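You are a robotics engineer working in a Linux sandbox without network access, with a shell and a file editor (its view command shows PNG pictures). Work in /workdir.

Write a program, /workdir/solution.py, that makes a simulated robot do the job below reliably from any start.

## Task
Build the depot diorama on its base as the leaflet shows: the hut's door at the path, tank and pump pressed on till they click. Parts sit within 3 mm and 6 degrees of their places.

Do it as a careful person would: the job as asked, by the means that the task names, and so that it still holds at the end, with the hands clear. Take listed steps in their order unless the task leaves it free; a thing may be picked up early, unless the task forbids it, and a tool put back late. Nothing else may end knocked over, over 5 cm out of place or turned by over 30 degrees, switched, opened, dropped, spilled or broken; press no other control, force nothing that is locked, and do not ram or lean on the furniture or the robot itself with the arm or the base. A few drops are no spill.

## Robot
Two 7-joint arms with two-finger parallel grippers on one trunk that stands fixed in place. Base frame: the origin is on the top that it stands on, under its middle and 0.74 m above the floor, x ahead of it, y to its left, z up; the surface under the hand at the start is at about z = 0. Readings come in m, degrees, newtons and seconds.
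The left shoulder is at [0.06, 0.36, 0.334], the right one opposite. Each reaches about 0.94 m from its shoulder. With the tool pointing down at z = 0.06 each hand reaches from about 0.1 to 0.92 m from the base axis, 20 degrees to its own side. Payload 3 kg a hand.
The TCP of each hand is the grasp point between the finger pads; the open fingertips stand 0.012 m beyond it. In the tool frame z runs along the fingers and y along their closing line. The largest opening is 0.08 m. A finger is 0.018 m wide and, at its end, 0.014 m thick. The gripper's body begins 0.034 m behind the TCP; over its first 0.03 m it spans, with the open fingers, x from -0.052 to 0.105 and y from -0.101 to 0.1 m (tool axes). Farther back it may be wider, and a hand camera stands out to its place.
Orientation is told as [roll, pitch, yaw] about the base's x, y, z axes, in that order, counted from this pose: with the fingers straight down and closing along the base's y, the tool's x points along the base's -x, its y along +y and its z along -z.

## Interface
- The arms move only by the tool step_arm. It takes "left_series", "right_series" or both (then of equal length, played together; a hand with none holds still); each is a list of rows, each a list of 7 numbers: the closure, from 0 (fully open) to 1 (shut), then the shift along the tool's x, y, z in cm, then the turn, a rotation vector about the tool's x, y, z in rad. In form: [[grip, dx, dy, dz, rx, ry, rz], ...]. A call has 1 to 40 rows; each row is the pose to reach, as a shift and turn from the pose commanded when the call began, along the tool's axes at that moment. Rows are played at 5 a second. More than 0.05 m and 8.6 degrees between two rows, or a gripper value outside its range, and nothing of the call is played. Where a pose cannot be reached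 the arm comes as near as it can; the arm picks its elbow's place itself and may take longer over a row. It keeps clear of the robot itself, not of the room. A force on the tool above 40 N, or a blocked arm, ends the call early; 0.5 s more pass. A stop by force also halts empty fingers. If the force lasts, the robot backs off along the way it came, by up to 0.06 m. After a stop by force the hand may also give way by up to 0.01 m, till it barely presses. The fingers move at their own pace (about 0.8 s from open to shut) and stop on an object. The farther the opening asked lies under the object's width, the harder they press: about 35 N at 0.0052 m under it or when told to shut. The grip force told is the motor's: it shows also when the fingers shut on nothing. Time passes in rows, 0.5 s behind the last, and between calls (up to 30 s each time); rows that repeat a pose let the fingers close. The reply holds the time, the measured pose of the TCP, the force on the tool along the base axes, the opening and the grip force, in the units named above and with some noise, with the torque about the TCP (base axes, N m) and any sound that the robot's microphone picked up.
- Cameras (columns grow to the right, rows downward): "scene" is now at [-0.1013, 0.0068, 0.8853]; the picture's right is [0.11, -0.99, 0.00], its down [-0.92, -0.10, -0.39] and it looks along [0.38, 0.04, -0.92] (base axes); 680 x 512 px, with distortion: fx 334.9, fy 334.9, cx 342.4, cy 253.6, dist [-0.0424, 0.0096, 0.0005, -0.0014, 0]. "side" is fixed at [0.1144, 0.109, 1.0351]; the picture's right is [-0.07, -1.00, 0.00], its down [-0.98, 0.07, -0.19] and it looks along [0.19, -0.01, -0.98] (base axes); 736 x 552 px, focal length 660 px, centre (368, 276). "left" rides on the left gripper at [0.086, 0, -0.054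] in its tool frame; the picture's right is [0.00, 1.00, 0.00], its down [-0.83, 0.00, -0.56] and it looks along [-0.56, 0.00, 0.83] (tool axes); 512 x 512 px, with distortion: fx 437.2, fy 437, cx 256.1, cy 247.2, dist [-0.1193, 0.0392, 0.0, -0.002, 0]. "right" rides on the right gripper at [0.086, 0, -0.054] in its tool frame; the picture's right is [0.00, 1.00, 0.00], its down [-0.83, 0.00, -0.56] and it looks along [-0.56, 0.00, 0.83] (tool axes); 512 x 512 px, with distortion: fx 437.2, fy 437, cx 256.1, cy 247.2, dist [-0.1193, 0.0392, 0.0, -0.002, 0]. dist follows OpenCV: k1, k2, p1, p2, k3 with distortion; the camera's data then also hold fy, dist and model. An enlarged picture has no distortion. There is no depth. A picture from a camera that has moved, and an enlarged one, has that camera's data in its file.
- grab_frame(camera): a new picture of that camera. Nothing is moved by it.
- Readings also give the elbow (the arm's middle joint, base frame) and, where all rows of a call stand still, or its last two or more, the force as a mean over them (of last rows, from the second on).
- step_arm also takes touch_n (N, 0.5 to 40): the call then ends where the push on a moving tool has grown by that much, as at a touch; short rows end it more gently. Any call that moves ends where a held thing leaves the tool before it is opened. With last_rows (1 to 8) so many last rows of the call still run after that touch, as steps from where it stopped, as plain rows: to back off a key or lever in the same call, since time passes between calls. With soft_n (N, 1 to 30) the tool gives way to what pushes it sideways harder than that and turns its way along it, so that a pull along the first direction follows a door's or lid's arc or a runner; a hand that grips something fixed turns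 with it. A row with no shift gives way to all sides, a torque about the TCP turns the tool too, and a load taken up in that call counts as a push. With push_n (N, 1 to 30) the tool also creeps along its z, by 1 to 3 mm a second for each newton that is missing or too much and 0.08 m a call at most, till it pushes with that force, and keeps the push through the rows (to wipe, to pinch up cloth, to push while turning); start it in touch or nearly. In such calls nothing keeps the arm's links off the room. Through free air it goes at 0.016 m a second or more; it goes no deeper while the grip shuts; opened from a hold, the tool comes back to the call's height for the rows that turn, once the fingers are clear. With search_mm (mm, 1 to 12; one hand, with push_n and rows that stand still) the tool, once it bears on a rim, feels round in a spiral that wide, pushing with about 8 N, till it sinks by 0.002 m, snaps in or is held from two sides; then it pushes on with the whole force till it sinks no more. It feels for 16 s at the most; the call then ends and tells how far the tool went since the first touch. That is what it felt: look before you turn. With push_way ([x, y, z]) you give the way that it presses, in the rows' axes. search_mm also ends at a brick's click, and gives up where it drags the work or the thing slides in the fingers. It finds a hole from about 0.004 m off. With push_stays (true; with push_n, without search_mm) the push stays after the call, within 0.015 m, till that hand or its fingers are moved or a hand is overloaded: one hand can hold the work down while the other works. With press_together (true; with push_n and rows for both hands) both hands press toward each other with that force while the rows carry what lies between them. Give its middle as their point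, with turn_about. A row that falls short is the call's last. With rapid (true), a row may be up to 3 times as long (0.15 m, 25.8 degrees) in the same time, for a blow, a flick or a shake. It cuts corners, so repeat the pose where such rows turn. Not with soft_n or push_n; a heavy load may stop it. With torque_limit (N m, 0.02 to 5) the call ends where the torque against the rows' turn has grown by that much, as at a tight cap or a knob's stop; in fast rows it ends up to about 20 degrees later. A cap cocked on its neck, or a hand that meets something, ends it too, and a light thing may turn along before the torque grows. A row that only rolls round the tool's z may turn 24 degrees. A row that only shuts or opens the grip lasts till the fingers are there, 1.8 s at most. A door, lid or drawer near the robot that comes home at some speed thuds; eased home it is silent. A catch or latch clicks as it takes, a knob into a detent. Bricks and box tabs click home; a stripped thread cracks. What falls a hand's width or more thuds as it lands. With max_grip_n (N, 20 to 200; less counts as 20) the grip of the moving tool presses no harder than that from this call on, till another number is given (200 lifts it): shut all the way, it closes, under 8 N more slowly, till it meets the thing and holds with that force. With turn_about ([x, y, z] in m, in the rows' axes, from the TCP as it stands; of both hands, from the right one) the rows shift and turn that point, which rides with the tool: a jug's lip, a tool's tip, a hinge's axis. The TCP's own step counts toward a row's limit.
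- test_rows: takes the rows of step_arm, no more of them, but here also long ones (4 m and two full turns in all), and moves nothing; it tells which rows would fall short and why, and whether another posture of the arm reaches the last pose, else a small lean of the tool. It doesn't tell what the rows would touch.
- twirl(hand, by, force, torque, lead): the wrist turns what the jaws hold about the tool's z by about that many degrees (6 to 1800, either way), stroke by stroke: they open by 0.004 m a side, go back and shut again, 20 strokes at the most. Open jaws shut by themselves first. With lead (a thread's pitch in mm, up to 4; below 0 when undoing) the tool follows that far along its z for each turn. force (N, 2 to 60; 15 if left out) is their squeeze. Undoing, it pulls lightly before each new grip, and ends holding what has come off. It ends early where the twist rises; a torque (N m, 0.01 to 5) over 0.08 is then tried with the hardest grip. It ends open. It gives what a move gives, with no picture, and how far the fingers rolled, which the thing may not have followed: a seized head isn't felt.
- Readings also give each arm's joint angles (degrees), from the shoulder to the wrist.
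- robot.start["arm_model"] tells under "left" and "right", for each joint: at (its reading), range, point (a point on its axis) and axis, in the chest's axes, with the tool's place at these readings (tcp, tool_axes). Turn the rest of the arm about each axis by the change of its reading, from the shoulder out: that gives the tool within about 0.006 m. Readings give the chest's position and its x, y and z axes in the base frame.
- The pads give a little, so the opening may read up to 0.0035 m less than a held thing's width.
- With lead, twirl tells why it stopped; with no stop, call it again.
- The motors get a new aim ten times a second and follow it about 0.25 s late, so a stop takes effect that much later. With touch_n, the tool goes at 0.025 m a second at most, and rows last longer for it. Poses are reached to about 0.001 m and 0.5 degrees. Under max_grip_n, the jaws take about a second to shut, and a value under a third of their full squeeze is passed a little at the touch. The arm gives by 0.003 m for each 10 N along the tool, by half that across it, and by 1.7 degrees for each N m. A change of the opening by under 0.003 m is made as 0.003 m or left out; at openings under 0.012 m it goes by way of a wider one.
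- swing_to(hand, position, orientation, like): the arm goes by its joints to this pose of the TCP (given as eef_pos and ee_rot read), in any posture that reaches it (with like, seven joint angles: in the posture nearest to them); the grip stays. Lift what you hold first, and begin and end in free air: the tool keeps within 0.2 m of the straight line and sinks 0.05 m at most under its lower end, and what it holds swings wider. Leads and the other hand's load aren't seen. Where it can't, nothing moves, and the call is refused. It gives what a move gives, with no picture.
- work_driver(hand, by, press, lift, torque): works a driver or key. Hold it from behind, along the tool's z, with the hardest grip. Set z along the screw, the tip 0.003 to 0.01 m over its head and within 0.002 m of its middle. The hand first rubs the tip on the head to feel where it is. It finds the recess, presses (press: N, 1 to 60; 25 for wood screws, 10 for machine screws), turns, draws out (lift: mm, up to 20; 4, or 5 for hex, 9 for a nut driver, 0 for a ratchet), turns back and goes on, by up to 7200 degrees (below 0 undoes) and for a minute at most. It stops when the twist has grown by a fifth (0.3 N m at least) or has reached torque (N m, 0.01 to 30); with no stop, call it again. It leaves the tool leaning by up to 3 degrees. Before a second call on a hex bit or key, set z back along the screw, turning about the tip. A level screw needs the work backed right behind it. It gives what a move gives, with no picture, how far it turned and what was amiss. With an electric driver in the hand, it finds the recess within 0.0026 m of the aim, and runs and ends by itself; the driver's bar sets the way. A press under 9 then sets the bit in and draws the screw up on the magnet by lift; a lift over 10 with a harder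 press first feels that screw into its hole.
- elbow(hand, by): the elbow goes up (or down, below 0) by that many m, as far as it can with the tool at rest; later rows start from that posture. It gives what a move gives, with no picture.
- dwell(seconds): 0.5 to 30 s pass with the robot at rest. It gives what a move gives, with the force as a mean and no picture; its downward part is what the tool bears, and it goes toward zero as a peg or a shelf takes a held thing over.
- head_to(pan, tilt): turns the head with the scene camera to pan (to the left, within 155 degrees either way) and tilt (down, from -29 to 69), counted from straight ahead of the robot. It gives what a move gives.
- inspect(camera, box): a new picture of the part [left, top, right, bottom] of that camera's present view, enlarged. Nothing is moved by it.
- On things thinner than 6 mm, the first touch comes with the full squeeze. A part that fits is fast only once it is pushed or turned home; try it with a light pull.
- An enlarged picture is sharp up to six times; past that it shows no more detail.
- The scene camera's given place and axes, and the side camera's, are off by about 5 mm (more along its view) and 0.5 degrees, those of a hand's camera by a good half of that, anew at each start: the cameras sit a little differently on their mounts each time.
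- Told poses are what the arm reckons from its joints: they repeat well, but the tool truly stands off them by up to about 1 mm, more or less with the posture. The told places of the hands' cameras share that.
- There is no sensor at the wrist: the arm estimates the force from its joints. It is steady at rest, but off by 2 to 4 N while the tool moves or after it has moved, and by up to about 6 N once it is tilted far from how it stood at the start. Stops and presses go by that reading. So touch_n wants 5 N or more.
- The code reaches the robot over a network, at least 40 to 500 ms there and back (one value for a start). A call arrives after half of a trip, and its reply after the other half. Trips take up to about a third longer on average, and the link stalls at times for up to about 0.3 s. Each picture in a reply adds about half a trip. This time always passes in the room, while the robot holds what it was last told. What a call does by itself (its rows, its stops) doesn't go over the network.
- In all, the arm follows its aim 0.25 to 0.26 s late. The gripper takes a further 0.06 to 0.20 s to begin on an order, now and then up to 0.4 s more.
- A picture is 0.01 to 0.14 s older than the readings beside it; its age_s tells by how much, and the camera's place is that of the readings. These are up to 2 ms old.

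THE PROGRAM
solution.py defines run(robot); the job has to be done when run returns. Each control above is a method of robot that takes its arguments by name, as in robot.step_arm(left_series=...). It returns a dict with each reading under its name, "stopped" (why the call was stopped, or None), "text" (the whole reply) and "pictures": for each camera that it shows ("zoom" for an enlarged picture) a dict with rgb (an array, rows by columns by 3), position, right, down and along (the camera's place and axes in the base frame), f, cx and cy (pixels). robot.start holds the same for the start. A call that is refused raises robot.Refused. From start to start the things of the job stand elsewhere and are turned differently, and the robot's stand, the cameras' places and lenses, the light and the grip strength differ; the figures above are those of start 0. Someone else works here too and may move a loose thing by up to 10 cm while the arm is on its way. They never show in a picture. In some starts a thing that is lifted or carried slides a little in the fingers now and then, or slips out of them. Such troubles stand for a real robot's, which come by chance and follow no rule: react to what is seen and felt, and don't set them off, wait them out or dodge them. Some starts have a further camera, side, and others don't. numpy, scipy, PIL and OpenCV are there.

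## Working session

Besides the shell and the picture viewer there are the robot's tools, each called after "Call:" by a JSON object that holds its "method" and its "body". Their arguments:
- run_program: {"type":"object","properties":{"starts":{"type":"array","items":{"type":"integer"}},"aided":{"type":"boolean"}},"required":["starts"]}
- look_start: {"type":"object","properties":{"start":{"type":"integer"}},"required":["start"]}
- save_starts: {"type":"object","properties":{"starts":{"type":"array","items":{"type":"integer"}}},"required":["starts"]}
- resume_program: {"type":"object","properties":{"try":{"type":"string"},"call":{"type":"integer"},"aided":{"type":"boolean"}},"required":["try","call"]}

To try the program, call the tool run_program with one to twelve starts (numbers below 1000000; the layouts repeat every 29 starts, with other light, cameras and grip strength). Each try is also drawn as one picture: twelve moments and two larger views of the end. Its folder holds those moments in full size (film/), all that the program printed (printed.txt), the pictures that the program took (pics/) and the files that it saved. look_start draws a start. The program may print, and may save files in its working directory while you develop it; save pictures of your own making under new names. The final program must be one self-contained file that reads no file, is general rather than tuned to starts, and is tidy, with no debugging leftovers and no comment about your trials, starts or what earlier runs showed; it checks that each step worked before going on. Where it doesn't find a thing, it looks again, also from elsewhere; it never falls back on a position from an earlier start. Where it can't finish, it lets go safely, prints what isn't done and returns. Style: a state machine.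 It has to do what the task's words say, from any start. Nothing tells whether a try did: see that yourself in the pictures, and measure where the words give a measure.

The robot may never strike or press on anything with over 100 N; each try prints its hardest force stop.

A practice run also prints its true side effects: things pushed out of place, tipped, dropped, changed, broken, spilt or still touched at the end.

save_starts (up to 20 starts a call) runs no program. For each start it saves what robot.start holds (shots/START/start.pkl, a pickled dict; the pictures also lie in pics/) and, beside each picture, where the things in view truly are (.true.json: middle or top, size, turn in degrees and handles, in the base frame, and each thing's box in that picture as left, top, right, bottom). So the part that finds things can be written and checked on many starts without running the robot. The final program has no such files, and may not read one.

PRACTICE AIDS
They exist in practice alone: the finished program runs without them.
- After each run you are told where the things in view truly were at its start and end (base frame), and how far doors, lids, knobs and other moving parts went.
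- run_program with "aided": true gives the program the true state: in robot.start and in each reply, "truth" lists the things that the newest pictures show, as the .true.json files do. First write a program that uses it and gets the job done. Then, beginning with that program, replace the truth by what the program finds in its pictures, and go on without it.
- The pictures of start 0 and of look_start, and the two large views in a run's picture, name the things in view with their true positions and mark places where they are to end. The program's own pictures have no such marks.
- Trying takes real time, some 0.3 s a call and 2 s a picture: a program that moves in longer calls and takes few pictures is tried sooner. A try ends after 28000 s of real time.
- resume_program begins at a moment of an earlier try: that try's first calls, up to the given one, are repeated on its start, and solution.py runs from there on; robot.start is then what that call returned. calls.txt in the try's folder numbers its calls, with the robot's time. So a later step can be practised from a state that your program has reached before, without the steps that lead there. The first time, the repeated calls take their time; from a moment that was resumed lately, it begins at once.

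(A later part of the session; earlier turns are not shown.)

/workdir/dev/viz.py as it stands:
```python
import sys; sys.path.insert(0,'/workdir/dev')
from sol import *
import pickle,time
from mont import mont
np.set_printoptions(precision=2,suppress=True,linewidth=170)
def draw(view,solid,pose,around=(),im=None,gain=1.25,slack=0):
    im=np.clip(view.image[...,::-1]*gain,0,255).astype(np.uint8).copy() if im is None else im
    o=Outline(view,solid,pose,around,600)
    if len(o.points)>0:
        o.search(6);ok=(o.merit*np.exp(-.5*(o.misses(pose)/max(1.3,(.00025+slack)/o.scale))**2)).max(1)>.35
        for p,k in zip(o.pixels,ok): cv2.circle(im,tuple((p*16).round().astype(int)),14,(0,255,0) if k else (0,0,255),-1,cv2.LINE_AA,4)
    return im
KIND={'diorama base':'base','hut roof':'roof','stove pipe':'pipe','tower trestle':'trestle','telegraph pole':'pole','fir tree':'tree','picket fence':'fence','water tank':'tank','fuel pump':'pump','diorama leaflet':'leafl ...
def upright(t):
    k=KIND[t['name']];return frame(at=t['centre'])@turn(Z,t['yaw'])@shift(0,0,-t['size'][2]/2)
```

```bash
cd /workdir && cat src/c_vision.py src/a_head.py
```

```text
# ------------------------------------------------------------------ pictures

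def tone(rgb):
    """Log brightness and two colour coordinates."""
    r, g, b = np.moveaxis(np.log(np.maximum(rgb, 0) + 8), -1, 0)
    return np.stack([(r + g + b) / 3, r - g, (r + g) / 2 - b], -1)


def unlike(seen, wanted):
    """How far seen tones are from wanted ones, as a sum of squares."""
    strength, hue = np.hypot(wanted[..., 1], wanted[..., 2]), np.arctan2(wanted[..., 1], wanted[..., 2])
    a, b = np.sin(hue), np.cos(hue)
    d = seen - wanted
    return ((d[..., 0] / 0.33) ** 2
            + ((d[..., 1] * a + d[..., 2] * b) / (0.05 + 0.16 * strength)) ** 2
            + ((d[..., 1] * b - d[..., 2] * a) / (0.035 + 0.05 * strength)) ** 2)


class Camera:
    """What has been learnt of a camera: how it sits on its mount, and its colour cast."""

    def __init__(self, name):
        self.name, self.correction, self.gain = name, np.eye(4), np.ones(3)
        self.doubt = np.linalg.inv(leeway(3, 4, 0.25, 0.25) if name in HANDS else leeway(5, 8, 0.5, 0.5))

    def learn(self, view, solid, fit, true_pose, known):
        """Corrects the mount by a fit of a body whose pose is known, with that information matrix."""
        rot, lever = view.pose[:3, :3], apply(fit.pose, solid.centre) - view.eye
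        slopes = np.block([[rot, np.cross(rot.T, lever).T], [np.zeros((3, 3)), rot]])
        noise = 4 * np.linalg.inv(fit.information + leeway(50, 50, 20, 20)) + np.linalg.inv(known)
        trust = self.doubt @ slopes.T @ np.linalg.inv(slopes @ self.doubt @ slopes.T + noise)
        self.correction = self.correction @ from_twist(-trust @ offset_from(fit.pose, true_pose, solid.centre))
        self.doubt = self.doubt - trust @ slopes @ self.doubt


class View:
    """A picture without distortion. Its screens are the parts of the robot that may hide things in it."""

    def __init__(self, picture, camera):
        self.camera, self.screens = camera, []
        self.f, self.middle = picture['f'], np.array([picture['cx'], picture['cy']])
        rgb = np.asarray(picture['rgb'])
        self.size = np.array(rgb.shape[1::-1])
        if picture.get('dist') is not None:
            lens = np.array([[self.f, 0, self.middle[0]], [0, picture.get('fy', self.f), self.middle[1]], [0, 0, 1]])
            ideal = lens.copy()
            ideal[1, 1] = self.f
            rgb = cv2.undistort(rgb, lens, np.asarray(picture['dist'], float), None, ideal)
        self.rgb = rgb
        axes = np.array([picture['right'], picture['down'], picture['along']]).T
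        self.told = frame(Rotation.from_matrix(axes).as_matrix(), picture['position'])
        self.balance(camera.gain)

    def balance(self, gain):
        self.image = cv2.GaussianBlur((self.rgb * gain).astype(np.float32), (0, 0), 0.7)

    @property
    def pose(self):
        return self.told @ self.camera.correction

    @property
    def eye(self):
        return self.pose[:3, 3]

    def project(self, points):
        p = (np.asarray(points) - self.eye) @ self.pose[:3, :3]
        return p[..., :2] / np.maximum(p[..., 2:], 1e-3) * self.f + self.middle

    def rays(self, pixels):
        d = (np.asarray(pixels, float) - self.middle) / self.f
        return unit(np.concatenate([d, np.ones_like(d[..., :1])], -1) @ self.pose[:3, :3].T)

    def on_level(self, pixels, z):
        rays = self.rays(pixels)
        return self.eye + rays * ((z - self.eye[2]) / np.minimum(rays[..., 2:], -1e-3))

    def shows(self, points, border=4):
        pixels = self.project(points)
        return np.all((pixels >= border) & (pixels <= self.size - 1 - border), -1)

    def pixel_size(self, point):
        return np.linalg.norm(point - self.eye) / self.f

    def sample(self, pixels):
        pixels = pixels.astype(np.float32)
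        return cv2.remap(self.image, pixels[..., 0], pixels[..., 1], cv2.INTER_LINEAR,
                         borderMode=cv2.BORDER_REPLICATE)


def trace(bodies, eye, rays):
    """What the rays meet first among (solid, pose) bodies: body, depth, material, normal."""
    depth, body = np.full(len(rays), np.inf), np.full(len(rays), -1)
    material, normal = np.zeros(len(rays), int), np.tile(Z, (len(rays), 1))
    for k, (solid, pose) in enumerate(bodies):
        i, d, m, n = solid.cast(apply(inverse(pose), eye), rays @ pose[:3, :3])
        nearer = d < depth[i]
        i = i[nearer]
        body[i], depth[i], material[i], normal[i] = k, d[nearer], m[nearer], n[nearer] @ pose[:3, :3].T
    return body, depth, material, normal


def shaded(material, normal):
    return tone(ALBEDO[material] * np.interp(normal[:, 2], (-1, 0, 1), (0.4, 0.7, 1))[:, None])


class Outline:
    """Points on the edges that a body should show in a view, and the edges found near them."""

    def __init__(self, view, solid, pose, around, count):
        self.view = view
        eye = apply(inverse(pose), view.eye)
        facing = np.einsum('ijk,ik->ij', solid.edge_normals, eye - solid.edges[:, 0]) > 0
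        sharp = np.einsum('ij,ij->i', solid.edge_normals[:, 0], solid.edge_normals[:, 1]) < 0.75
        edges = solid.edges[(facing[:, 0] != facing[:, 1]) | (facing[:, 0] & sharp)]
        ends = view.project(apply(pose, edges))
        inside = np.clip(ends, 0, view.size)
        run = ends[:, 1] - ends[:, 0]
        step = max(3.0, np.linalg.norm(inside[:, 1] - inside[:, 0], axis=1).sum() / (3 * count))
        length = np.minimum(np.linalg.norm(run, axis=1), 3000)
        marks = np.diff(np.floor(np.r_[0, np.cumsum(length)] / step)).astype(int)
        edge = np.repeat(np.arange(len(edges)), marks)
        share = (np.arange(len(edge)) - np.repeat(np.cumsum(marks) - marks, marks) + 0.5) / marks[edge]
        points = edges[edge, 0] + share[:, None] * (edges[edge, 1] - edges[edge, 0])
        keep = view.shows(apply(pose, points))
        points, across = points[keep], unit(run[edge[keep]]) @ [[0, 1], [-1, 0]]

        bodies = [(solid, pose)] + list(around) + view.screens
        offsets = apply(pose, points) - view.eye
        keep = trace(bodies, view.eye, unit(offsets))[1] > np.linalg.norm(offsets, axis=1) - 0.2 * MM
        points, across = points[keep], across[keep]
        pixels = view.project(apply(pose, points))
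        sides = np.vstack([pixels - 1.6 * across, pixels + 1.6 * across])
        body, _, material, normal = trace(bodies, view.eye, view.rays(sides))
        own, tones = (body == 0).reshape(2, -1), shaded(material, normal).reshape(2, -1, 3)
        contrast = np.linalg.norm((tones[1] - tones[0]) * [1, 2, 2], axis=1)
        keep = own.any(0) & ((contrast > 0.25) | ~own.all(0)) & ~(body > len(around)).reshape(2, -1).any(0)
        self.points, self.across, self.pixels = points[keep], across[keep], pixels[keep]
        self.own, self.tones = own[:, keep], tones[:, keep]
        self.weight = np.clip(contrast[keep] / 0.4, 0.3, 1)
        self.scale = view.pixel_size(apply(pose, solid.centre))

    def search(self, reach):
        """Keeps, for each point, the best few edges within reach (pixels) across it."""
        steps = np.arange(-reach - 4, reach + 5)
        line = self.view.sample(self.pixels[:, None] + steps[:, None] * self.across[:, None])
        rise = (line[:, 2:] - line[:, :-2])[:, 2:-2]
        level = rise.mean(-1, keepdims=True)
        rise = np.sqrt(level[..., 0] ** 2 + 1.5 * ((rise - level) ** 2).sum(-1))
        before, at, after = rise[:, :-2], rise[:, 1:-1], rise[:, 2:]
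        place = steps[4:-4] + np.clip((after - before) / (2 * (2 * at - before - after) + 1e-6), -0.5, 0.5)
        tones = tone(line)
        sides = np.array([tones[:, 2:-6], tones[:, 6:-2]])
        seen = (sides[1] - sides[0]) * [1, 2, 2]
        strength = np.linalg.norm(seen, axis=-1)
        agree = np.einsum('ijk,ik->ij', unit(seen), unit((self.tones[1] - self.tones[0]) * [1, 2, 2]))
        wrong = 0.45 * unlike(sides, self.tones[:, :, None])
        swapped = np.clip(np.minimum(wrong, 12) - 3 * 0.45 * unlike(sides, self.tones[::-1, :, None]), 0, None)
        wrong = np.where(self.own[:, :, None], wrong, np.minimum(wrong, 6) * 0.4 + swapped).sum(0)
        merit = ((at >= before) & (at > after)) * np.clip((strength - 0.05) / 0.15, 0, 1)
        merit = merit * np.clip(0.7 + 0.6 * agree, 0.25, 1) / (1 + (wrong / 9) ** 2)
        best = np.argsort(-merit, axis=1)[:, :4]
        self.merit = np.take_along_axis(merit, best, 1)
        self.found = np.take_along_axis(place, best, 1) + (self.pixels * self.across).sum(1)[:, None]

    def misses(self, pose):
        return self.found - (self.view.project(apply(pose, self.points)) * self.across).sum(1)[:, None]

    def slopes(self, pose, pivot):
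        """How the points move across their edges with a shift, a turn about the pivot, and a swelling."""
        points, rot = apply(pose, self.points), self.view.pose[:3, :3]
        p = (points - self.view.eye) @ rot
        pull = np.c_[self.across, -(self.across * p[:, :2]).sum(1) / p[:, 2]] * (self.view.f / p[:, 2:]) @ rot.T
        return np.c_[pull, np.cross(points - pivot, pull), (1.0 * self.own[0] - self.own[1]) / self.scale]


class Fit:
    """A pose found in pictures. Its information matrix is for shifts, and turns about the body's centre."""

    def __init__(self, pose, quality=0.0, information=None, points=0):
        self.pose, self.quality, self.points = pose, quality, points
        self.information = np.zeros((6, 6)) if information is None else information

    def beats(self, rival, caution=1.0):
        """Whether it is better than another fit by more than chance would make it."""
        return self.quality > rival.quality + caution * (0.03 + 0.9 / np.sqrt(self.points + 1))


def leeway(sideways, up, tilt, spin):
    """The information matrix of a pose known to so many mm and degrees."""
    return np.diag(1 / np.r_[np.array([sideways, sideways, up]) * MM, np.radians([tilt, tilt, spin])] ** 2)


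def offset_from(pose, start, centre):
    return np.r_[apply(pose, centre) - apply(start, centre),
                 cv2.Rodrigues(pose[:3, :3] @ start[:3, :3].T)[0].ravel()]


def nudged(pose, change, centre):
    return shift(*change[:3]) @ about(apply(pose, centre), from_twist(np.r_[0, 0, 0, change[3:]])) @ pose


def fit_pose(solid, start, views, around, reach, prior, anchor=None, count=300, slack=0.0):
    """Moves a body from start till its edges lie on those of the views; its outline may swell a little.

    reach is how far off it may be (m); prior is what is known of its pose beside the views, about
    anchor; slack is how truly the model renders its outline (m).
    """
    pose, anchor, swelling = start, start if anchor is None else anchor, 0.0
    for span in (reach, reach / 3, 0):
        outlines = [o for o in (Outline(v, solid, pose, around, count) for v in views) if len(o.points) > 4]
        if not outlines:
            return Fit(start)
        known = np.pad(prior, (0, 1))
        known[6, 6] = (0.05 * MM + 0.3 * slack + 0.2 * outlines[0].scale) ** -2
        for o in outlines:
            o.search(int(np.clip(max(span, 2 * slack) / o.scale + 3, 4, 90)))
        for width in np.geomspace(0.6, 0.04, 9):
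            information, pull, matched = np.zeros((7, 7)), np.zeros(7), 0.0
            for o in outlines:
                sigma = max(0.7, width * span / o.scale, slack / o.scale)
                slopes = o.slopes(pose, apply(pose, solid.centre))
                miss = o.misses(pose) - swelling * slopes[:, 6:]
                like = o.merit * np.exp(-0.5 * (miss / sigma) ** 2)
                total = like.sum(1)
                weight = o.weight * total / (total + 0.2) / sigma ** 2 * min(1, 60 / len(total))
                information += (slopes.T * weight) @ slopes
                pull += slopes.T @ (weight * (like * miss).sum(1) / (total + 1e-9))
                tight = max(1.3, (0.25 * MM + slack) / o.scale)
                matched += o.weight @ (o.merit * np.exp(-0.5 * (miss / tight) ** 2)).max(1)
            change = np.linalg.solve(information + known, pull - known @ np.r_[offset_from(pose, anchor, solid.centre), swelling])
            pose, swelling = nudged(pose, change[:6], solid.centre), swelling + change[6]
    information -= np.outer(information[6], information[6]) / (information[6, 6] + known[6, 6])
    return Fit(pose, matched / sum(o.weight.sum() for o in outlines), information[:6, :6],
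               sum(len(o.points) for o in outlines))
"""Builds the depot diorama in the order of its leaflet.

The kit is found in the head and hand cameras by matching solid models of its
parts. Each part is picked, measured in the hand, aimed at its seat by sight
and eased home by touch. A state machine (class Builder) runs the steps and
checks each of them.
"""
import collections
import copy
import enum
import itertools

import cv2
import numpy as np
from scipy.sparse.csgraph import dijkstra
from scipy.spatial import ConvexHull, cKDTree
from scipy.spatial.distance import cdist
from scipy.spatial.transform import Rotation

MM = 0.001
HANDS = ('left', 'right')
X, Y, Z = np.eye(3)
inverse = np.linalg.inv


# ---------------------------------------------------------------- geometry

def unit(v):
    v = np.asarray(v, float)
    return v / (np.linalg.norm(v, axis=-1, keepdims=True) + 1e-12)


def frame(rot=None, at=(0, 0, 0)):
    pose = np.eye(4)
    if rot is not None:
        pose[:3, :3] = rot
    pose[:3, 3] = at
    return pose


def shift(x=0.0, y=0.0, z=0.0):
    return frame(at=(x, y, z))


def turn(axis, degrees):
    return frame(cv2.Rodrigues(unit(axis) * np.radians(degrees))[0])


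def apply(pose, points):
    return np.asarray(points) @ pose[:3, :3].T + pose[:3, 3]


def from_twist(v):
    return frame(cv2.Rodrigues(np.array(v[3:6], float))[0], v[:3])


def to_twist(pose):
    return np.r_[pose[:3, 3], Rotation.from_matrix(pose[:3, :3]).as_rotvec()]


def gap(a, b):
    """Distance (m) and angle (degrees) between two poses."""
    v = to_twist(inverse(a) @ b)
    return np.linalg.norm(v[:3]), np.degrees(np.linalg.norm(v[3:]))


def blend(a, b, share):
    return a @ from_twist(to_twist(inverse(a) @ b) * share)


def angle_between(u, v):
    return np.degrees(np.arccos(np.clip(unit(u) @ unit(v), -1, 1)))


def swing_onto(u, v):
    """The smallest turn that takes direction u to direction v."""
    axis = np.cross(unit(u), unit(v))
    if np.linalg.norm(axis) < 1e-9:
        axis = np.cross(u, X if abs(unit(u)[0]) < 0.9 else Y)
    return turn(axis, angle_between(u, v))


def about(point, rotation):
    return frame(at=point) @ rotation @ frame(at=-np.asarray(point))


def other(hand):
    return HANDS[1 - HANDS.index(hand)]
```

```bash
cd /workdir && cat src/h_space.py && cat dev/debug.py dev/build.py dev/edit.py dev/f.sh
```

```text
# --------------------------------------------------- free space and the ways

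PARK = {hand: np.radians([out, -25, 0, -110, 0, 55, 0]) for hand, out in zip(HANDS, (20, -20))}
AT_EASE = np.radians([0, 10, 0, -120, 0, 130, 0])
JOINT_EFFORT = np.array([1, 1, 0.8, 0.8, 0.5, 0.5, 0.3])
CRUISE_HEIGHT, CRUISE_GAP, LOW_TOLL = 0.17, 0.022, 250
BACK_OFF, LIFT, CARRY_HEIGHT = 0.06, 0.035, 0.31
FINGER_BALLS = 4


class Obstacles:
    """Points on all that stands on the table, and on what may stand at the wall beside the kit."""

    def __init__(self, room, but=(), more=()):
        things = [t for t in room.things if t.local is not None and not t.held]
        centres = np.array([t.centre for t in things if t.kind not in FIXTURES] + [np.zeros(3)])
        to_kit = cKDTree(centres[:, :2])
        bank = lattice((0.48, -1.1), (0.78, 1.1), 0.025).reshape(-1, 2)
        bank = np.c_[bank, np.minimum(1.9 * (bank[:, 0] - 0.47), 0.27)][to_kit.query(bank)[0] > 0.2]
        heaps = room.heaps[to_kit.query(room.heaps[:, :2])[0] > 0.06]
        for thing in things:
            if thing.kind in FIXTURES:
                bank, heaps = bank[~thing.covers(bank)], heaps[~thing.covers(heaps)]
        skins = np.vstack([apply(t.pose, t.solid.skin[(t.solid.skin[:, 2] > 0.011) | (t.kind not in FIXTURES)])
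                           for t in things if t not in but] + [MAST.skin, room.stands, *more])
        self.wall = max(0.71, skins[:, 0].max(), centres[:, 0].max() + 0.08)
        self.points = np.vstack([skins, bank, heaps])
        self.tree = cKDTree(self.points, 32, compact_nodes=False, balanced_tree=False)

    def distance(self, points):
        nearest = self.tree.query(points, distance_upper_bound=0.12)[0]
        return np.minimum.reduce([nearest, points[..., 2] - BOARD_TOP * MM, self.wall - points[..., 0]])

    def near(self, point, radius):
        return self.points[cdist([point], self.points)[0] < radius]


def load_balls(opening, solid=None, pose=None):
    """Centres, in the tool's frame, of small balls that cover the fingers and what they hold."""
    centres = [(0, side * (opening / 2 + y), z) for side in (-1, 1) for y, z in ((0.007, 0.002), (0.018, -0.02))]
    if solid is None:
        return np.array(centres)
    sparse = solid.skin[np.unique(np.round(solid.skin / 0.022), axis=0, return_index=True)[1]]
    return np.vstack([centres, apply(pose, sparse)])


class Space:
    """Where one arm can go, with the other in a given posture."""

    def __init__(self, rig, hand, obstacles, rival_posture):
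        self.arm, self.obstacles = rig.arms[hand], obstacles
        rival = rig.arms[other(hand)]
        self.rival = rival.balls(rival.frames(rival_posture))[0]

    def gaps(self, postures, load=None):
        """For each posture, the arm's least gap and its lowest point. The hand counts only with a load."""
        frames = self.arm.frames(postures)
        balls = self.arm.balls(frames)
        counted = (BALL_LINK >= 2) & (~HAND_BALLS | (load is not None))
        centres, sizes, own = balls[:, counted], BALL_SIZE[counted], 1.5 * own_room(balls)
        if load is not None:
            held = np.einsum('nij,kj->nki', frames[:, -1, :3, :3], load) + frames[:, -1, None, :3, 3]
            centres, sizes = np.concatenate([centres, held], 1), np.r_[sizes, np.full(len(load), 0.011)]
            trunk = BALL_LINK <= 3
            apart = np.linalg.norm(held[:, :, None] - balls[:, None, trunk], axis=-1) - BALL_SIZE[trunk]
            own = np.minimum(own, apart.min((1, 2)))
        to_rival = (cdist(centres.reshape(-1, 3), self.rival) - BALL_SIZE).min(1).reshape(len(centres), -1)
        room = np.minimum(self.obstacles.distance(centres), to_rival) - sizes
        return np.minimum(room.min(1), own), (centres[..., 2] - sizes).min(1)

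    def postures(self, tool, load=None):
        """The postures that reach a pose with room to spare, and their costs; the easiest first."""
        postures = self.arm.solve(tool)
        if not len(postures):
            return postures, np.zeros(0)
        gaps = self.gaps(postures, load)[0]
        costs = (((postures - AT_EASE) ** 2) @ [0.05, 0.1, 0.3, 0.1, 0.2, 0.1, 0.02]
                 + 4 * np.maximum(0.3 - self.arm.spare(postures), 0) + 40 * np.maximum(0.04 - gaps, 0)
                 + 3 * np.maximum(postures[:, 3] + 0.9, 0))
        order = [i for i in np.argsort(costs) if gaps[i] > 0.012]
        return postures[order], costs[order]

    def ways_out(self, posture):
        """Postures on the way up from one, straight and slanting away from the arm's stand."""
        tool = self.arm.tool(posture)
        away, found = unit((tool[:3, 3] - self.arm.shoulder) * [1, 1, 0]), []
        for way in (Z, unit(Z + away), unit(Z - away / 2), unit(Z / 4 + away)):
            passed = [posture]
            for far in (0.05, 0.1, 0.16):
                passed = self.arm.follow(passed[-1], [shift(*way * (far - less)) @ tool for less in (0.025, 0)])
                if passed is None:
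                    break
                found.append(passed[-1])
        return found

    def toll(self, a, b, load, least):
        """What a swing costs beside its length: nothing if it is high and clear, infinity if it is barred.

        Near its two ends, it may be as tight as least allows.
        """
        postures = np.linspace(a, b, int(np.abs(b - a) @ JOINT_EFFORT / 0.07) + 3)
        rising = np.arange(len(postures)) * MM
        least = np.minimum(np.minimum(least[0] + rising, least[1] + rising[::-1]), CRUISE_GAP)
        if np.any(self.gaps(postures[2::5], load)[0] < least[2::5]):
            return np.inf
        gaps, lowest = self.gaps(postures, load)
        if np.any(gaps < least):
            return np.inf
        sideways = np.linalg.norm(np.diff(self.track(postures), axis=0), axis=1)
        low = LOW_TOLL * sideways @ np.maximum(CRUISE_HEIGHT - lowest[1:], 0)
        lofty = (len(load) > FINGER_BALLS) * np.maximum(self.arm.frames(postures)[:, -1, 2, 3] - CARRY_HEIGHT, 0).sum()
        # With the upper arm upright, the first and third joints share an axis and can't be steered apart.
        rolled = np.abs(b - a)[[0, 2]].min() * np.maximum(1 - np.abs(postures[:, 1]) / 0.2, 0).mean()
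        return low + lofty + 4 * rolled + 10 * np.maximum(1.5 * CRUISE_GAP - gaps, 0).sum()

    def track(self, postures):
        """Coordinates in which a step is as long as the hand's sideways sweep."""
        tools = self.arm.frames(postures)[:, -1]
        return np.c_[tools[:, :2, 3], 0.05 * tools[:, :2, 1]]

    def estimates(self, nodes, load):
        """The lengths of the swings between postures, and the tolls that their ends let expect."""
        track, low = self.track(nodes), CRUISE_HEIGHT - self.gaps(nodes, load)[1]
        under = np.mean([np.maximum(share * low + (1 - share) * low[:, None], 0) for share in np.arange(0.05, 1, 0.1)], 0)
        return cdist(nodes * JOINT_EFFORT, nodes * JOINT_EFFORT) + 0.5, LOW_TOLL * cdist(track, track) * under

    def wriggle(self, posture, load, dice):
        """Postures that lead from a tight one, by small steps, to more room."""
        found = [posture]
        for _ in range(8):
            steps = dice.normal(0, 0.07, (60, 7)) / JOINT_EFFORT
            tries = np.clip(found[-1] + steps, self.arm.low + 0.05, self.arm.high - 0.05)
            gaps, lowest = self.gaps(tries, load)
            halfway = self.gaps((tries + found[-1]) / 2, load)[0]
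            found.append(tries[np.argmax(np.minimum(gaps, 0.05) + np.minimum(halfway, 0.03) + 0.2 * np.minimum(lowest, CRUISE_HEIGHT))])
        return found[1:]

    def route(self, start, goal, load, variant=0):
        """Postures through which the arm can swing from start to goal, or None."""
        nodes, dice = np.array([start, goal]), np.random.default_rng(variant)
        tightest, vias = self.gaps(nodes, load)[0].min(), self.ways_out(start) + self.ways_out(goal)
        for end in (start, goal):
            place = self.arm.tool(end)[:3, 3] - self.arm.shoulder
            vias += [np.r_[np.arctan2(place[1], place[0]), np.radians(bend), end[6]]
                     for bend in ((-10, 0, -125, 0, 115), (-30, 0, -135, 0, 105))]
            vias += [end + np.radians([0, -lift, 0, stretch, 0, 0, 0]) for lift, stretch in ((12, 0), (25, 0), (8, 12), (15, 25))]
        tolls, vias = {}, dice.normal(vias, 0.03 * variant)
        for spread in (0.2, 0.3, 0.5, 0.7, 0.4):
            vias = np.clip(vias, self.arm.low + 0.05, self.arm.high - 0.05)
            nodes = np.vstack([nodes, vias[self.gaps(vias, load)[0] > min(CRUISE_GAP, tightest)]])
            least = np.minimum(self.gaps(nodes, load)[0] - 3 * MM, CRUISE_GAP)
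            lengths, expected = self.estimates(nodes, load)
            for _ in range(150):
                costs = lengths + 1.2 * expected + 0.3 + 0.002 * len(tolls) * lengths ** 2
                for (i, j), toll in tolls.items():
                    costs[i, j] = costs[j, i] = lengths[i, j] + toll
                before, path = dijkstra(costs, indices=1, return_predecessors=True)[1], [0]
                if before[0] < 0:
                    break
                while path[-1] != 1:
                    path.append(before[path[-1]])
                fresh = [(i, j) for i, j in map(sorted, zip(path, path[1:])) if (i, j) not in tolls]
                if not fresh:
                    return nodes[path]
                for i, j in fresh:
                    tolls[i, j] = self.toll(nodes[i], nodes[j], load, least[[i, j]])
            vias = np.vstack([self.wriggle(start, load, dice), self.wriggle(goal, load, dice),
                              dice.choice(nodes, (30, 2)).mean(1) + dice.normal(0, spread, (30, 7))])
        return None

    def legs(self, a, b, longest=1.0):
        """A swing cut into legs on which the tool keeps near a straight line."""
        middle = (a + b) / 2
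        places = self.arm.frames([a, middle, b])[:, -1, :3, 3]
        if np.linalg.norm(places[1] - places[::2].mean(0)) < 0.04 and (np.abs(b - a) * np.maximum(JOINT_EFFORT, 0.45)).max() < longest:
            return [b]
        return self.legs(a, middle, longest) + self.legs(middle, b, longest)
# ---- practice-only layer
import pickle,time,os,sys,traceback
np.set_printoptions(precision=2,suppress=True,linewidth=200)
DBG=dict(n=0,calls=0,log=None,b=None)
def log(*a):
    print(*a,file=DBG['log'],flush=True)
def print(*a,_p=print,**k):
    _p(*a,**k)
    if DBG['log'] and not k: log('!!',*a)
def show(P):
    return f"{(P[:3,3]*1000).round(2)} rpy{Rotation.from_matrix(P[:3,:3]).as_euler('xyz',degrees=True).round(2)}"
def twist(P):
    v=to_twist(P);return f"{(v[:3]*1000).round(2)}mm {np.degrees(v[3:]).round(2)}deg"
NAMES={id(s):k for k,s in list(LOOKS.items())+list(SOLIDS.items())}
def solid_of(k): return SOLIDS[k]
def step_of(i): return STEPS[i]
_red=Solid.__reduce_ex__
Solid.__reduce_ex__=lambda s,p:(solid_of,(NAMES[id(s)],)) if id(s) in NAMES else (Solid,(s.pieces,s.spacing/MM))
Step.__reduce_ex__=lambda s,p:(step_of,(STEPS.index(s),))
class Pick(pickle.Pickler):
    def persistent_id(self,o):
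        if o is DBG['b'].rig.robot: return 'robot'
        if callable(o) and globals().get(getattr(o,'__name__',''))is o and getattr(o,'__module__',None)==Solid.__module__: return o.__name__
class Unpick(pickle.Unpickler):
    def persistent_load(self,k): return DBG.get('robot') if k=='robot' else globals()[k]
def dump(o,name): Pick(open(name,'wb')).dump(o)
def undump(name): return Unpick(open(name,'rb')).load()
View.__getstate__=lambda v:{**v.__dict__,'image':None,'rgb':cv2.imencode('.png',v.rgb)[1]}
def _set(v,d): v.__dict__.update(d);v.rgb=cv2.imdecode(v.rgb,1);v.balance(d.get('used',np.ones(3)))
View.__setstate__=_set
_bal=View.balance
def bal(v,g): v.used=g;_bal(v,g)
View.balance=bal
_fit=fit_pose
def fit_pose(solid,start,views,around,reach,prior,anchor=None,**k):
    f=_fit(solid,start,views,around,reach,prior,anchor,**k);who=sys._getframe(1).f_code.co_name
    if who=='measure': who=sys._getframe(2).f_code.co_name
    if DBG['log'] and (who!='search' or f.quality>.5):
        d=offset_from(f.pose,start,solid.centre)
        log(f"    fit#{len(DBG['fits'])} {who} {NAMES.get(id(solid),'fingers')} q={f.quality:.2f} n={f.points} d={(d[:3]*1000).round(2)} {np.degrees(d[3:]).round(2)}")
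        DBG['fits'].append(dict(solid=solid,start=start,views=views,eyes=[v.pose for v in views],around=around,reach=reach,prior=prior,anchor=anchor,k=k,pose=f.pose))
    return f
_call=Rig.call
def call(self,control,**a):
    DBG['calls']+=1
    try: r=_call(self,control,**a)
    except Trouble as t: log('  REFUSED',control,t,np.round(a.get('like',0)),self.readings.get(a.get('hand','')+'_joint angles'));raise
    h=a.get('hand') or ('left' if 'left_series' in a else 'right' if 'right_series' in a else None)
    extra={k:v for k,v in r.items() if not k.startswith(('left_','right_','chest','head','left joints','right joints','taken','stopped in')) and k not in('clock','text','pictures','truth','stopped')}
    o={k:v for k,v in a.items() if k not in('left_series','right_series','position','orientation','like','hand','push_way')}
    s=f"  {DBG['calls']} {control} {o if o else ''}"
    if h:
        s+=f" {h[0]} {(self.tool(h)[:3,3]*1000).round(2)} F{self.force(h).round(1)} o{self.opening(h)*1000:.1f}"
        if 'like' in a: s+=f" dq{np.abs(np.subtract(a['like'],r[h+'_joint angles'])).max():.0f}"
        else: s+=f" rows{len(a[h+'_series'])} T{np.array(r[h+'_torque']).round(2)}"
    log(s,(r.get('stopped') or '').split('; the commanded')[0].replace('the force on the tool changed by as much as was asked','touch'),extra or '');return r
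Rig.call=call
_adv=Builder.advance
def advance(self):
    n=DBG['n']=DBG['n']+1;DBG['fits']=[];dump((DBG['calls'],self),f'state/{n:03d}.pkl')
    log(f"[{n}] {self.state.name} {self.part.kind if self.part else ''} call={DBG['calls']} t={self.rig.readings['clock']:.0f} cpu={time.process_time():.0f}")
    was=self.state
    try: s=_adv(self)
    finally:
        if DBG['fits']: dump(DBG['fits'],f'state/{n:03d}_fits.pkl')
    m=self.move
    if was in(State.PLAN,State.CARRY) and m: log(f"    move {m.purpose} {m.hand} cost {m.cost:.1f} lean {angle_between(m.take.tool[:3,2],-Z):.0f}/{angle_between(m.leave.tool[:3,2],-Z):.0f} w{m.grip.width*1000:.1f} open{m.take.opening*1000:.0f} grip {show(m.grip.pose)}")
    if was in(State.RELEASE,State.CHECK) and self.part.local is not None: log('    on seat',twist(inverse(self.support.pose@self.step.seat)@self.part.pose),(np.array(self.step.misfit(inverse(self.support.pose)@self.part.pose))*[1000,1000,1]).round(1),self.felt_home)
    if was is State.INSERT: log(f'    shortfall {self.shortfall()*1000:.1f}')
    return s
Builder.advance=advance
def start(robot,resume=None):
    os.makedirs('state',exist_ok=True);DBG['log']=open('log.txt','w');DBG['robot']=robot
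    if resume:
        DBG['calls'],b=undump(resume);b.rig.readings.update({k:v for k,v in robot.start.items() if k!='pictures'})
    else: b=Builder(robot)
    DBG['b']=b;return b
def run(robot):
    b=start(robot)
    try: b.run()
    except Exception: log(traceback.format_exc());print(traceback.format_exc()[-600:])
import glob,sys
def build(out='solution.py',extras=()):
    s='\n\n'.join(open(f).read().rstrip('\n')+'\n' for f in sorted(glob.glob('/workdir/src/*.py')))
    for extra in extras: s+='\n\n'+open(extra).read()
    compile(s,out,'exec');open(out,'w').write(s)
if __name__=='__main__':
    build('/workdir/dev/sol.py',['/workdir/dev/debug.py'])
    if len(sys.argv)>1: build('/workdir/solution.py',[] if sys.argv[1]=='final' else ['/workdir/dev/debug.py']+[a for a in sys.argv[1:] if a!='debug'])
import re
def swap(path,name,new):
    """replace a top-level def/class (or, with 'Class.method', a method) by new text"""
    s=open(path).read()
    if '.' in name:
        c,m=name.split('.');a=re.search(rf'^class {c}\b',s,re.M).start()
        k=re.compile(rf'^(    @\w+\n)?    def {m}\(',re.M).search(s,a);e=re.compile(r'^(?:    def |    @|\S)',re.M).search(s,k.end())
    else:
        k=re.search(rf'^(def|class) {name}\b',s,re.M);e=re.compile(r'^\S',re.M).search(s,k.end())
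    end=e.start() if e else len(s);old=s[k.start():end];tail=old[len(old.rstrip('\n')):]
    open(path,'w').write(s[:k.start()]+(new.strip('\n')+tail if new.strip() else '')+s[end:])
def rep(path,a,b,n=1):
    s=open(path).read();assert s.count(a)==n,(s.count(a),a);open(path,'w').write(s.replace(a,b))
python3 /workdir/dev/lg.py "$@" | grep -v "swing_to [lr] [^s]*$" | sed 's/ T\[[^]]*\]//; s/step_arm //; s/ rows[0-9]*//; s/ in row [0-9]* ([a-z]* hand)//' | cut -c1-${W:-150}
```

```bash
cd /workdir && (git status >/dev/null 2>&1 && echo git || echo nogit); mkdir -p bak && cp -r src bak/src_018 && sed -n 1,75p src/d_arm.py && grep -n "hoop" src/b_shapes.py | head -3 && cat dev/fits.py && ls runs/009_start0 | head -60 | tr '\n' ' '
```

```text
nogit
# ---------------------------------------------------------- the robot's body

DOWN = np.diag([-1.0, 1.0, -1.0])
UPPER_ARM, ELBOW_SET, FOREARM, WRIST_SET, TOOL_LENGTH = 0.316, 0.0825, 0.384, 0.088, 0.207
LINKS = ((0, 0, 0), (0, 0, -90), (0, UPPER_ARM, 90), (ELBOW_SET, 0, 90),
         (-ELBOW_SET, FOREARM, -90), (0, 0, 90), (WRIST_SET, 0, 90))
LINK_FRAMES = [turn(X, twist) @ shift(a, 0, d) for a, d, twist in LINKS]
FLANGE = shift(z=TOOL_LENGTH) @ turn(Z, 180)

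# Balls that cover the robot: link (0 the stand, 8 the tool), centre and radius in mm.
BALLS = np.array(
    [(0, x, y, z, r) for x, y, z, r in ((0, 0, -290, 76), (0, 0, -230, 66), (-60, 0, -270, 72),
                                        (-110, 45, -300, 52), (-110, -45, -300, 52))]
    + [(1, 0, 0, -175, 59), (1, 0, -15, -125, 59), (1, 0, -45, -65, 59), (1, 0, -75, 0, 60), (1, 0, -25, 0, 58),
       (2, 0, 0, 25, 58), (2, 0, 0, 75, 60), (2, 0, -65, 45, 59), (2, 0, -120, 15, 59), (2, 0, -170, 0, 58),
       (3, 0, 0, -100, 58), (3, 35, 25, -50, 58), (3, 82, 60, 0, 55), (3, 82, 15, 0, 53),
       (4, 0, 0, 15, 53), (4, 0, 0, 60, 55), (4, -45, 45, 30, 58), (4, -82, 95, 0, 58),
       (5, 0, 0, -235, 58), (5, 0, 30, -195, 50), (5, 0, 68, -150, 36), (5, 0, 85, -110, 31),
       (5, 0, 90, -65, 34), (5, 0, 82, 0, 52), (5, 0, 40, 0, 48),
       (6, 0, 0, 5, 49), (6, 45, 5, 0, 47), (6, 88, 35, 0, 48), (6, 88, -15, 0, 46),
       (8, 0, 0, -138, 48), (8, 0, -62, -132, 30)]
    + [(8, 0, y, z, 28) for y in (-80, -40, 0, 40, 80) for z in (-55, -90)]
    + [(8, -39, 0, -64, 27), (8, 93, 0, -68, 23), (8, 55, 0, -86, 18)], float)
BALL_LINK, BALL_AT, BALL_SIZE = BALLS[:, 0].astype(int), BALLS[:, 1:4] * MM, BALLS[:, 4] * MM
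HAND_BALLS = (BALL_LINK == 8) & (BALL_AT[:, 2] > -0.11)
BALL_PAIRS = np.array([(i, j) for i, j in itertools.combinations(range(len(BALLS)), 2)
                       if (BALL_LINK[i] <= 2 and BALL_LINK[j] >= 5 and (BALL_LINK[j] > 5 or BALL_AT[j, 2] > -0.16))
                       or (BALL_LINK[i] == 5 and HAND_BALLS[j])])

# The robot keeps its hands out of such a drum round each arm's stand.
STAND = lathe([(0.101, z) for z in np.linspace(0.002, 0.142, 15)], sides=72)

# Boxes that cover the hand, as low and high corners in the tool's frame.
HAND_BOXES = np.array([((-22, -102, -65), (22, 102, -34)), ((-31, -104, -115), (31, 104, -65)),
                       ((-53, -18, -83), (-22, 18, -45)), ((74, -16, -86), (111, 16, -51)),
                       ((28, -8, -102), (80, 8, -70)), ((-45, -45, -170), (45, 45, -108))]) * MM
HAND_CORNERS = np.vstack([block(*box.T) for box in HAND_BOXES])
FINGER_BOXES = np.array([((-9, 0, -9), (9, 14.5, 12)), ((-10, 7, -18), (10, 21, -9)),
                         ((-10.5, 11, -35), (10.5, 27, -18))]) * MM


def hand_boxes(narrow, wide):
    """The hand with the room that its fingers sweep between two openings."""
    finger = FINGER_BOXES + np.array([[0, narrow / 2, 0], [0, wide / 2, 0]])
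    mirrored = finger * [1, -1, 1]
    mirrored[:, :, 1] = mirrored[:, ::-1, 1].copy()
    return np.vstack([HAND_BOXES, finger, mirrored])


def hand_skin(narrow, wide):
    """Points all over the hand's boxes, closer together on the fingers."""
    points = []
    for k, (low, high) in enumerate(hand_boxes(narrow, wide)):
        counts = ((high - low) / (0.008 if k < len(HAND_BOXES) else 0.003)).astype(int) + 2
        grid = np.stack(np.meshgrid(*map(np.linspace, low, high, counts)), -1).reshape(-1, 3)
        points.append(grid[((grid == low) | (grid == high)).any(1)])
    return np.vstack(points)


def box_gap(boxes, points, most=0.02):
    """How near the points come to the boxes, up to a most."""
    x, y, z = points.T
    low, high = boxes[:, 0].min(0) - most, boxes[:, 1].max(0) + most
    points = points[(x > low[0]) & (x < high[0]) & (y > low[1]) & (y < high[1]) & (z < high[2])]
    squares = sum(np.maximum(np.maximum(boxes[:, 0, k, None] - p, p - boxes[:, 1, k, None]), 0) ** 2
                  for k, p in enumerate(points.T))
    return np.sqrt(squares.min(initial=most ** 2))


def hand_bodies(tool, opening):
    """The hand as its own camera sees it."""
    return [(make_fingers(opening / MM), tool), (PALM, tool)]


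def signed_angle(a, b, axis):
11:    'timber': (69, 55, 41), 'tank': (71, 99, 120), 'hoop': (46, 48, 52),
225:    pieces += [('hoop', lathe([(22.5, z - 0.75), (22.5, z + 0.75)], sides=32)) for z in (14, 22.2, 30.4)]
"""python3 dev/fits.py RUN n:k[:view] ... -> /tmp/o.png overlays of logged fits"""
from viz import *
import glob
def rundir(r): return glob.glob(f'/workdir/runs/*{r}')[-1] if 'start' in r else sorted(glob.glob(f'/workdir/runs/*_start{r}'))[-1]
def load_fit(r,n,k):
    f=undump(f'{rundir(r)}/state/{int(n):03d}_fits.pkl')[int(k)]
    for v,e in zip(f['views'],f['eyes']): v.camera.correction=inverse(v.told)@e
    return f
def load_state(r,n): return undump(f'{rundir(r)}/state/{int(n):03d}.pkl')[1]
if __name__=='__main__':
    ims=[];r=sys.argv[1]
    for a in sys.argv[2:]:
        if ':' not in a: r=a;continue
        n,k,*v=a.split(':');f=load_fit(r,n,k);ims.append(draw(f['views'][int(v[0]) if v else 0],f['solid'],f['pose'],f['around'],slack=f['k'].get('slack',0)))
    mont(ims,'/tmp/o.png',min(len(ims),3 if len(ims)!=4 else 4),380 if len(ims)==4 else 500)
calls.txt door wall_0.pkl door wall_0.png door wall_1.pkl door wall_1.png door wall_2.pkl door wall_2.png door wall_own.pkl door wall_own.png door wall_pre.pkl door wall_pre.png fence2_0.pkl fence2_0.png fence2_1.pkl fence2_1.png fence2_2.pkl fence2_2.png fence2_own.pkl fence2_own.png fence2_pre.pkl fence2_pre.png film film.png mast0.pkl mast0.png mast1.pkl mast1.png mast2.pkl mast2.png pics pipe_0.pkl pipe_0.png pipe_1.pkl pipe_1.png pipe_2.pkl pipe_2.png pipe_own.pkl pipe_own.png pipe_pre.pkl pipe_pre.png pole_0.pkl pole_0.png pole_0z.pkl pole_0z.png pole_1.pkl pole_1.png pole_1z.pkl pole_1z.png pole_2.pkl pole_2.png pole_own.pkl pole_own.png pole_pre.pkl pole_pre.png printed.txt pump_0.pkl pump_0.png pump_1.pkl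 pump_1.png pump_2.pkl 
```

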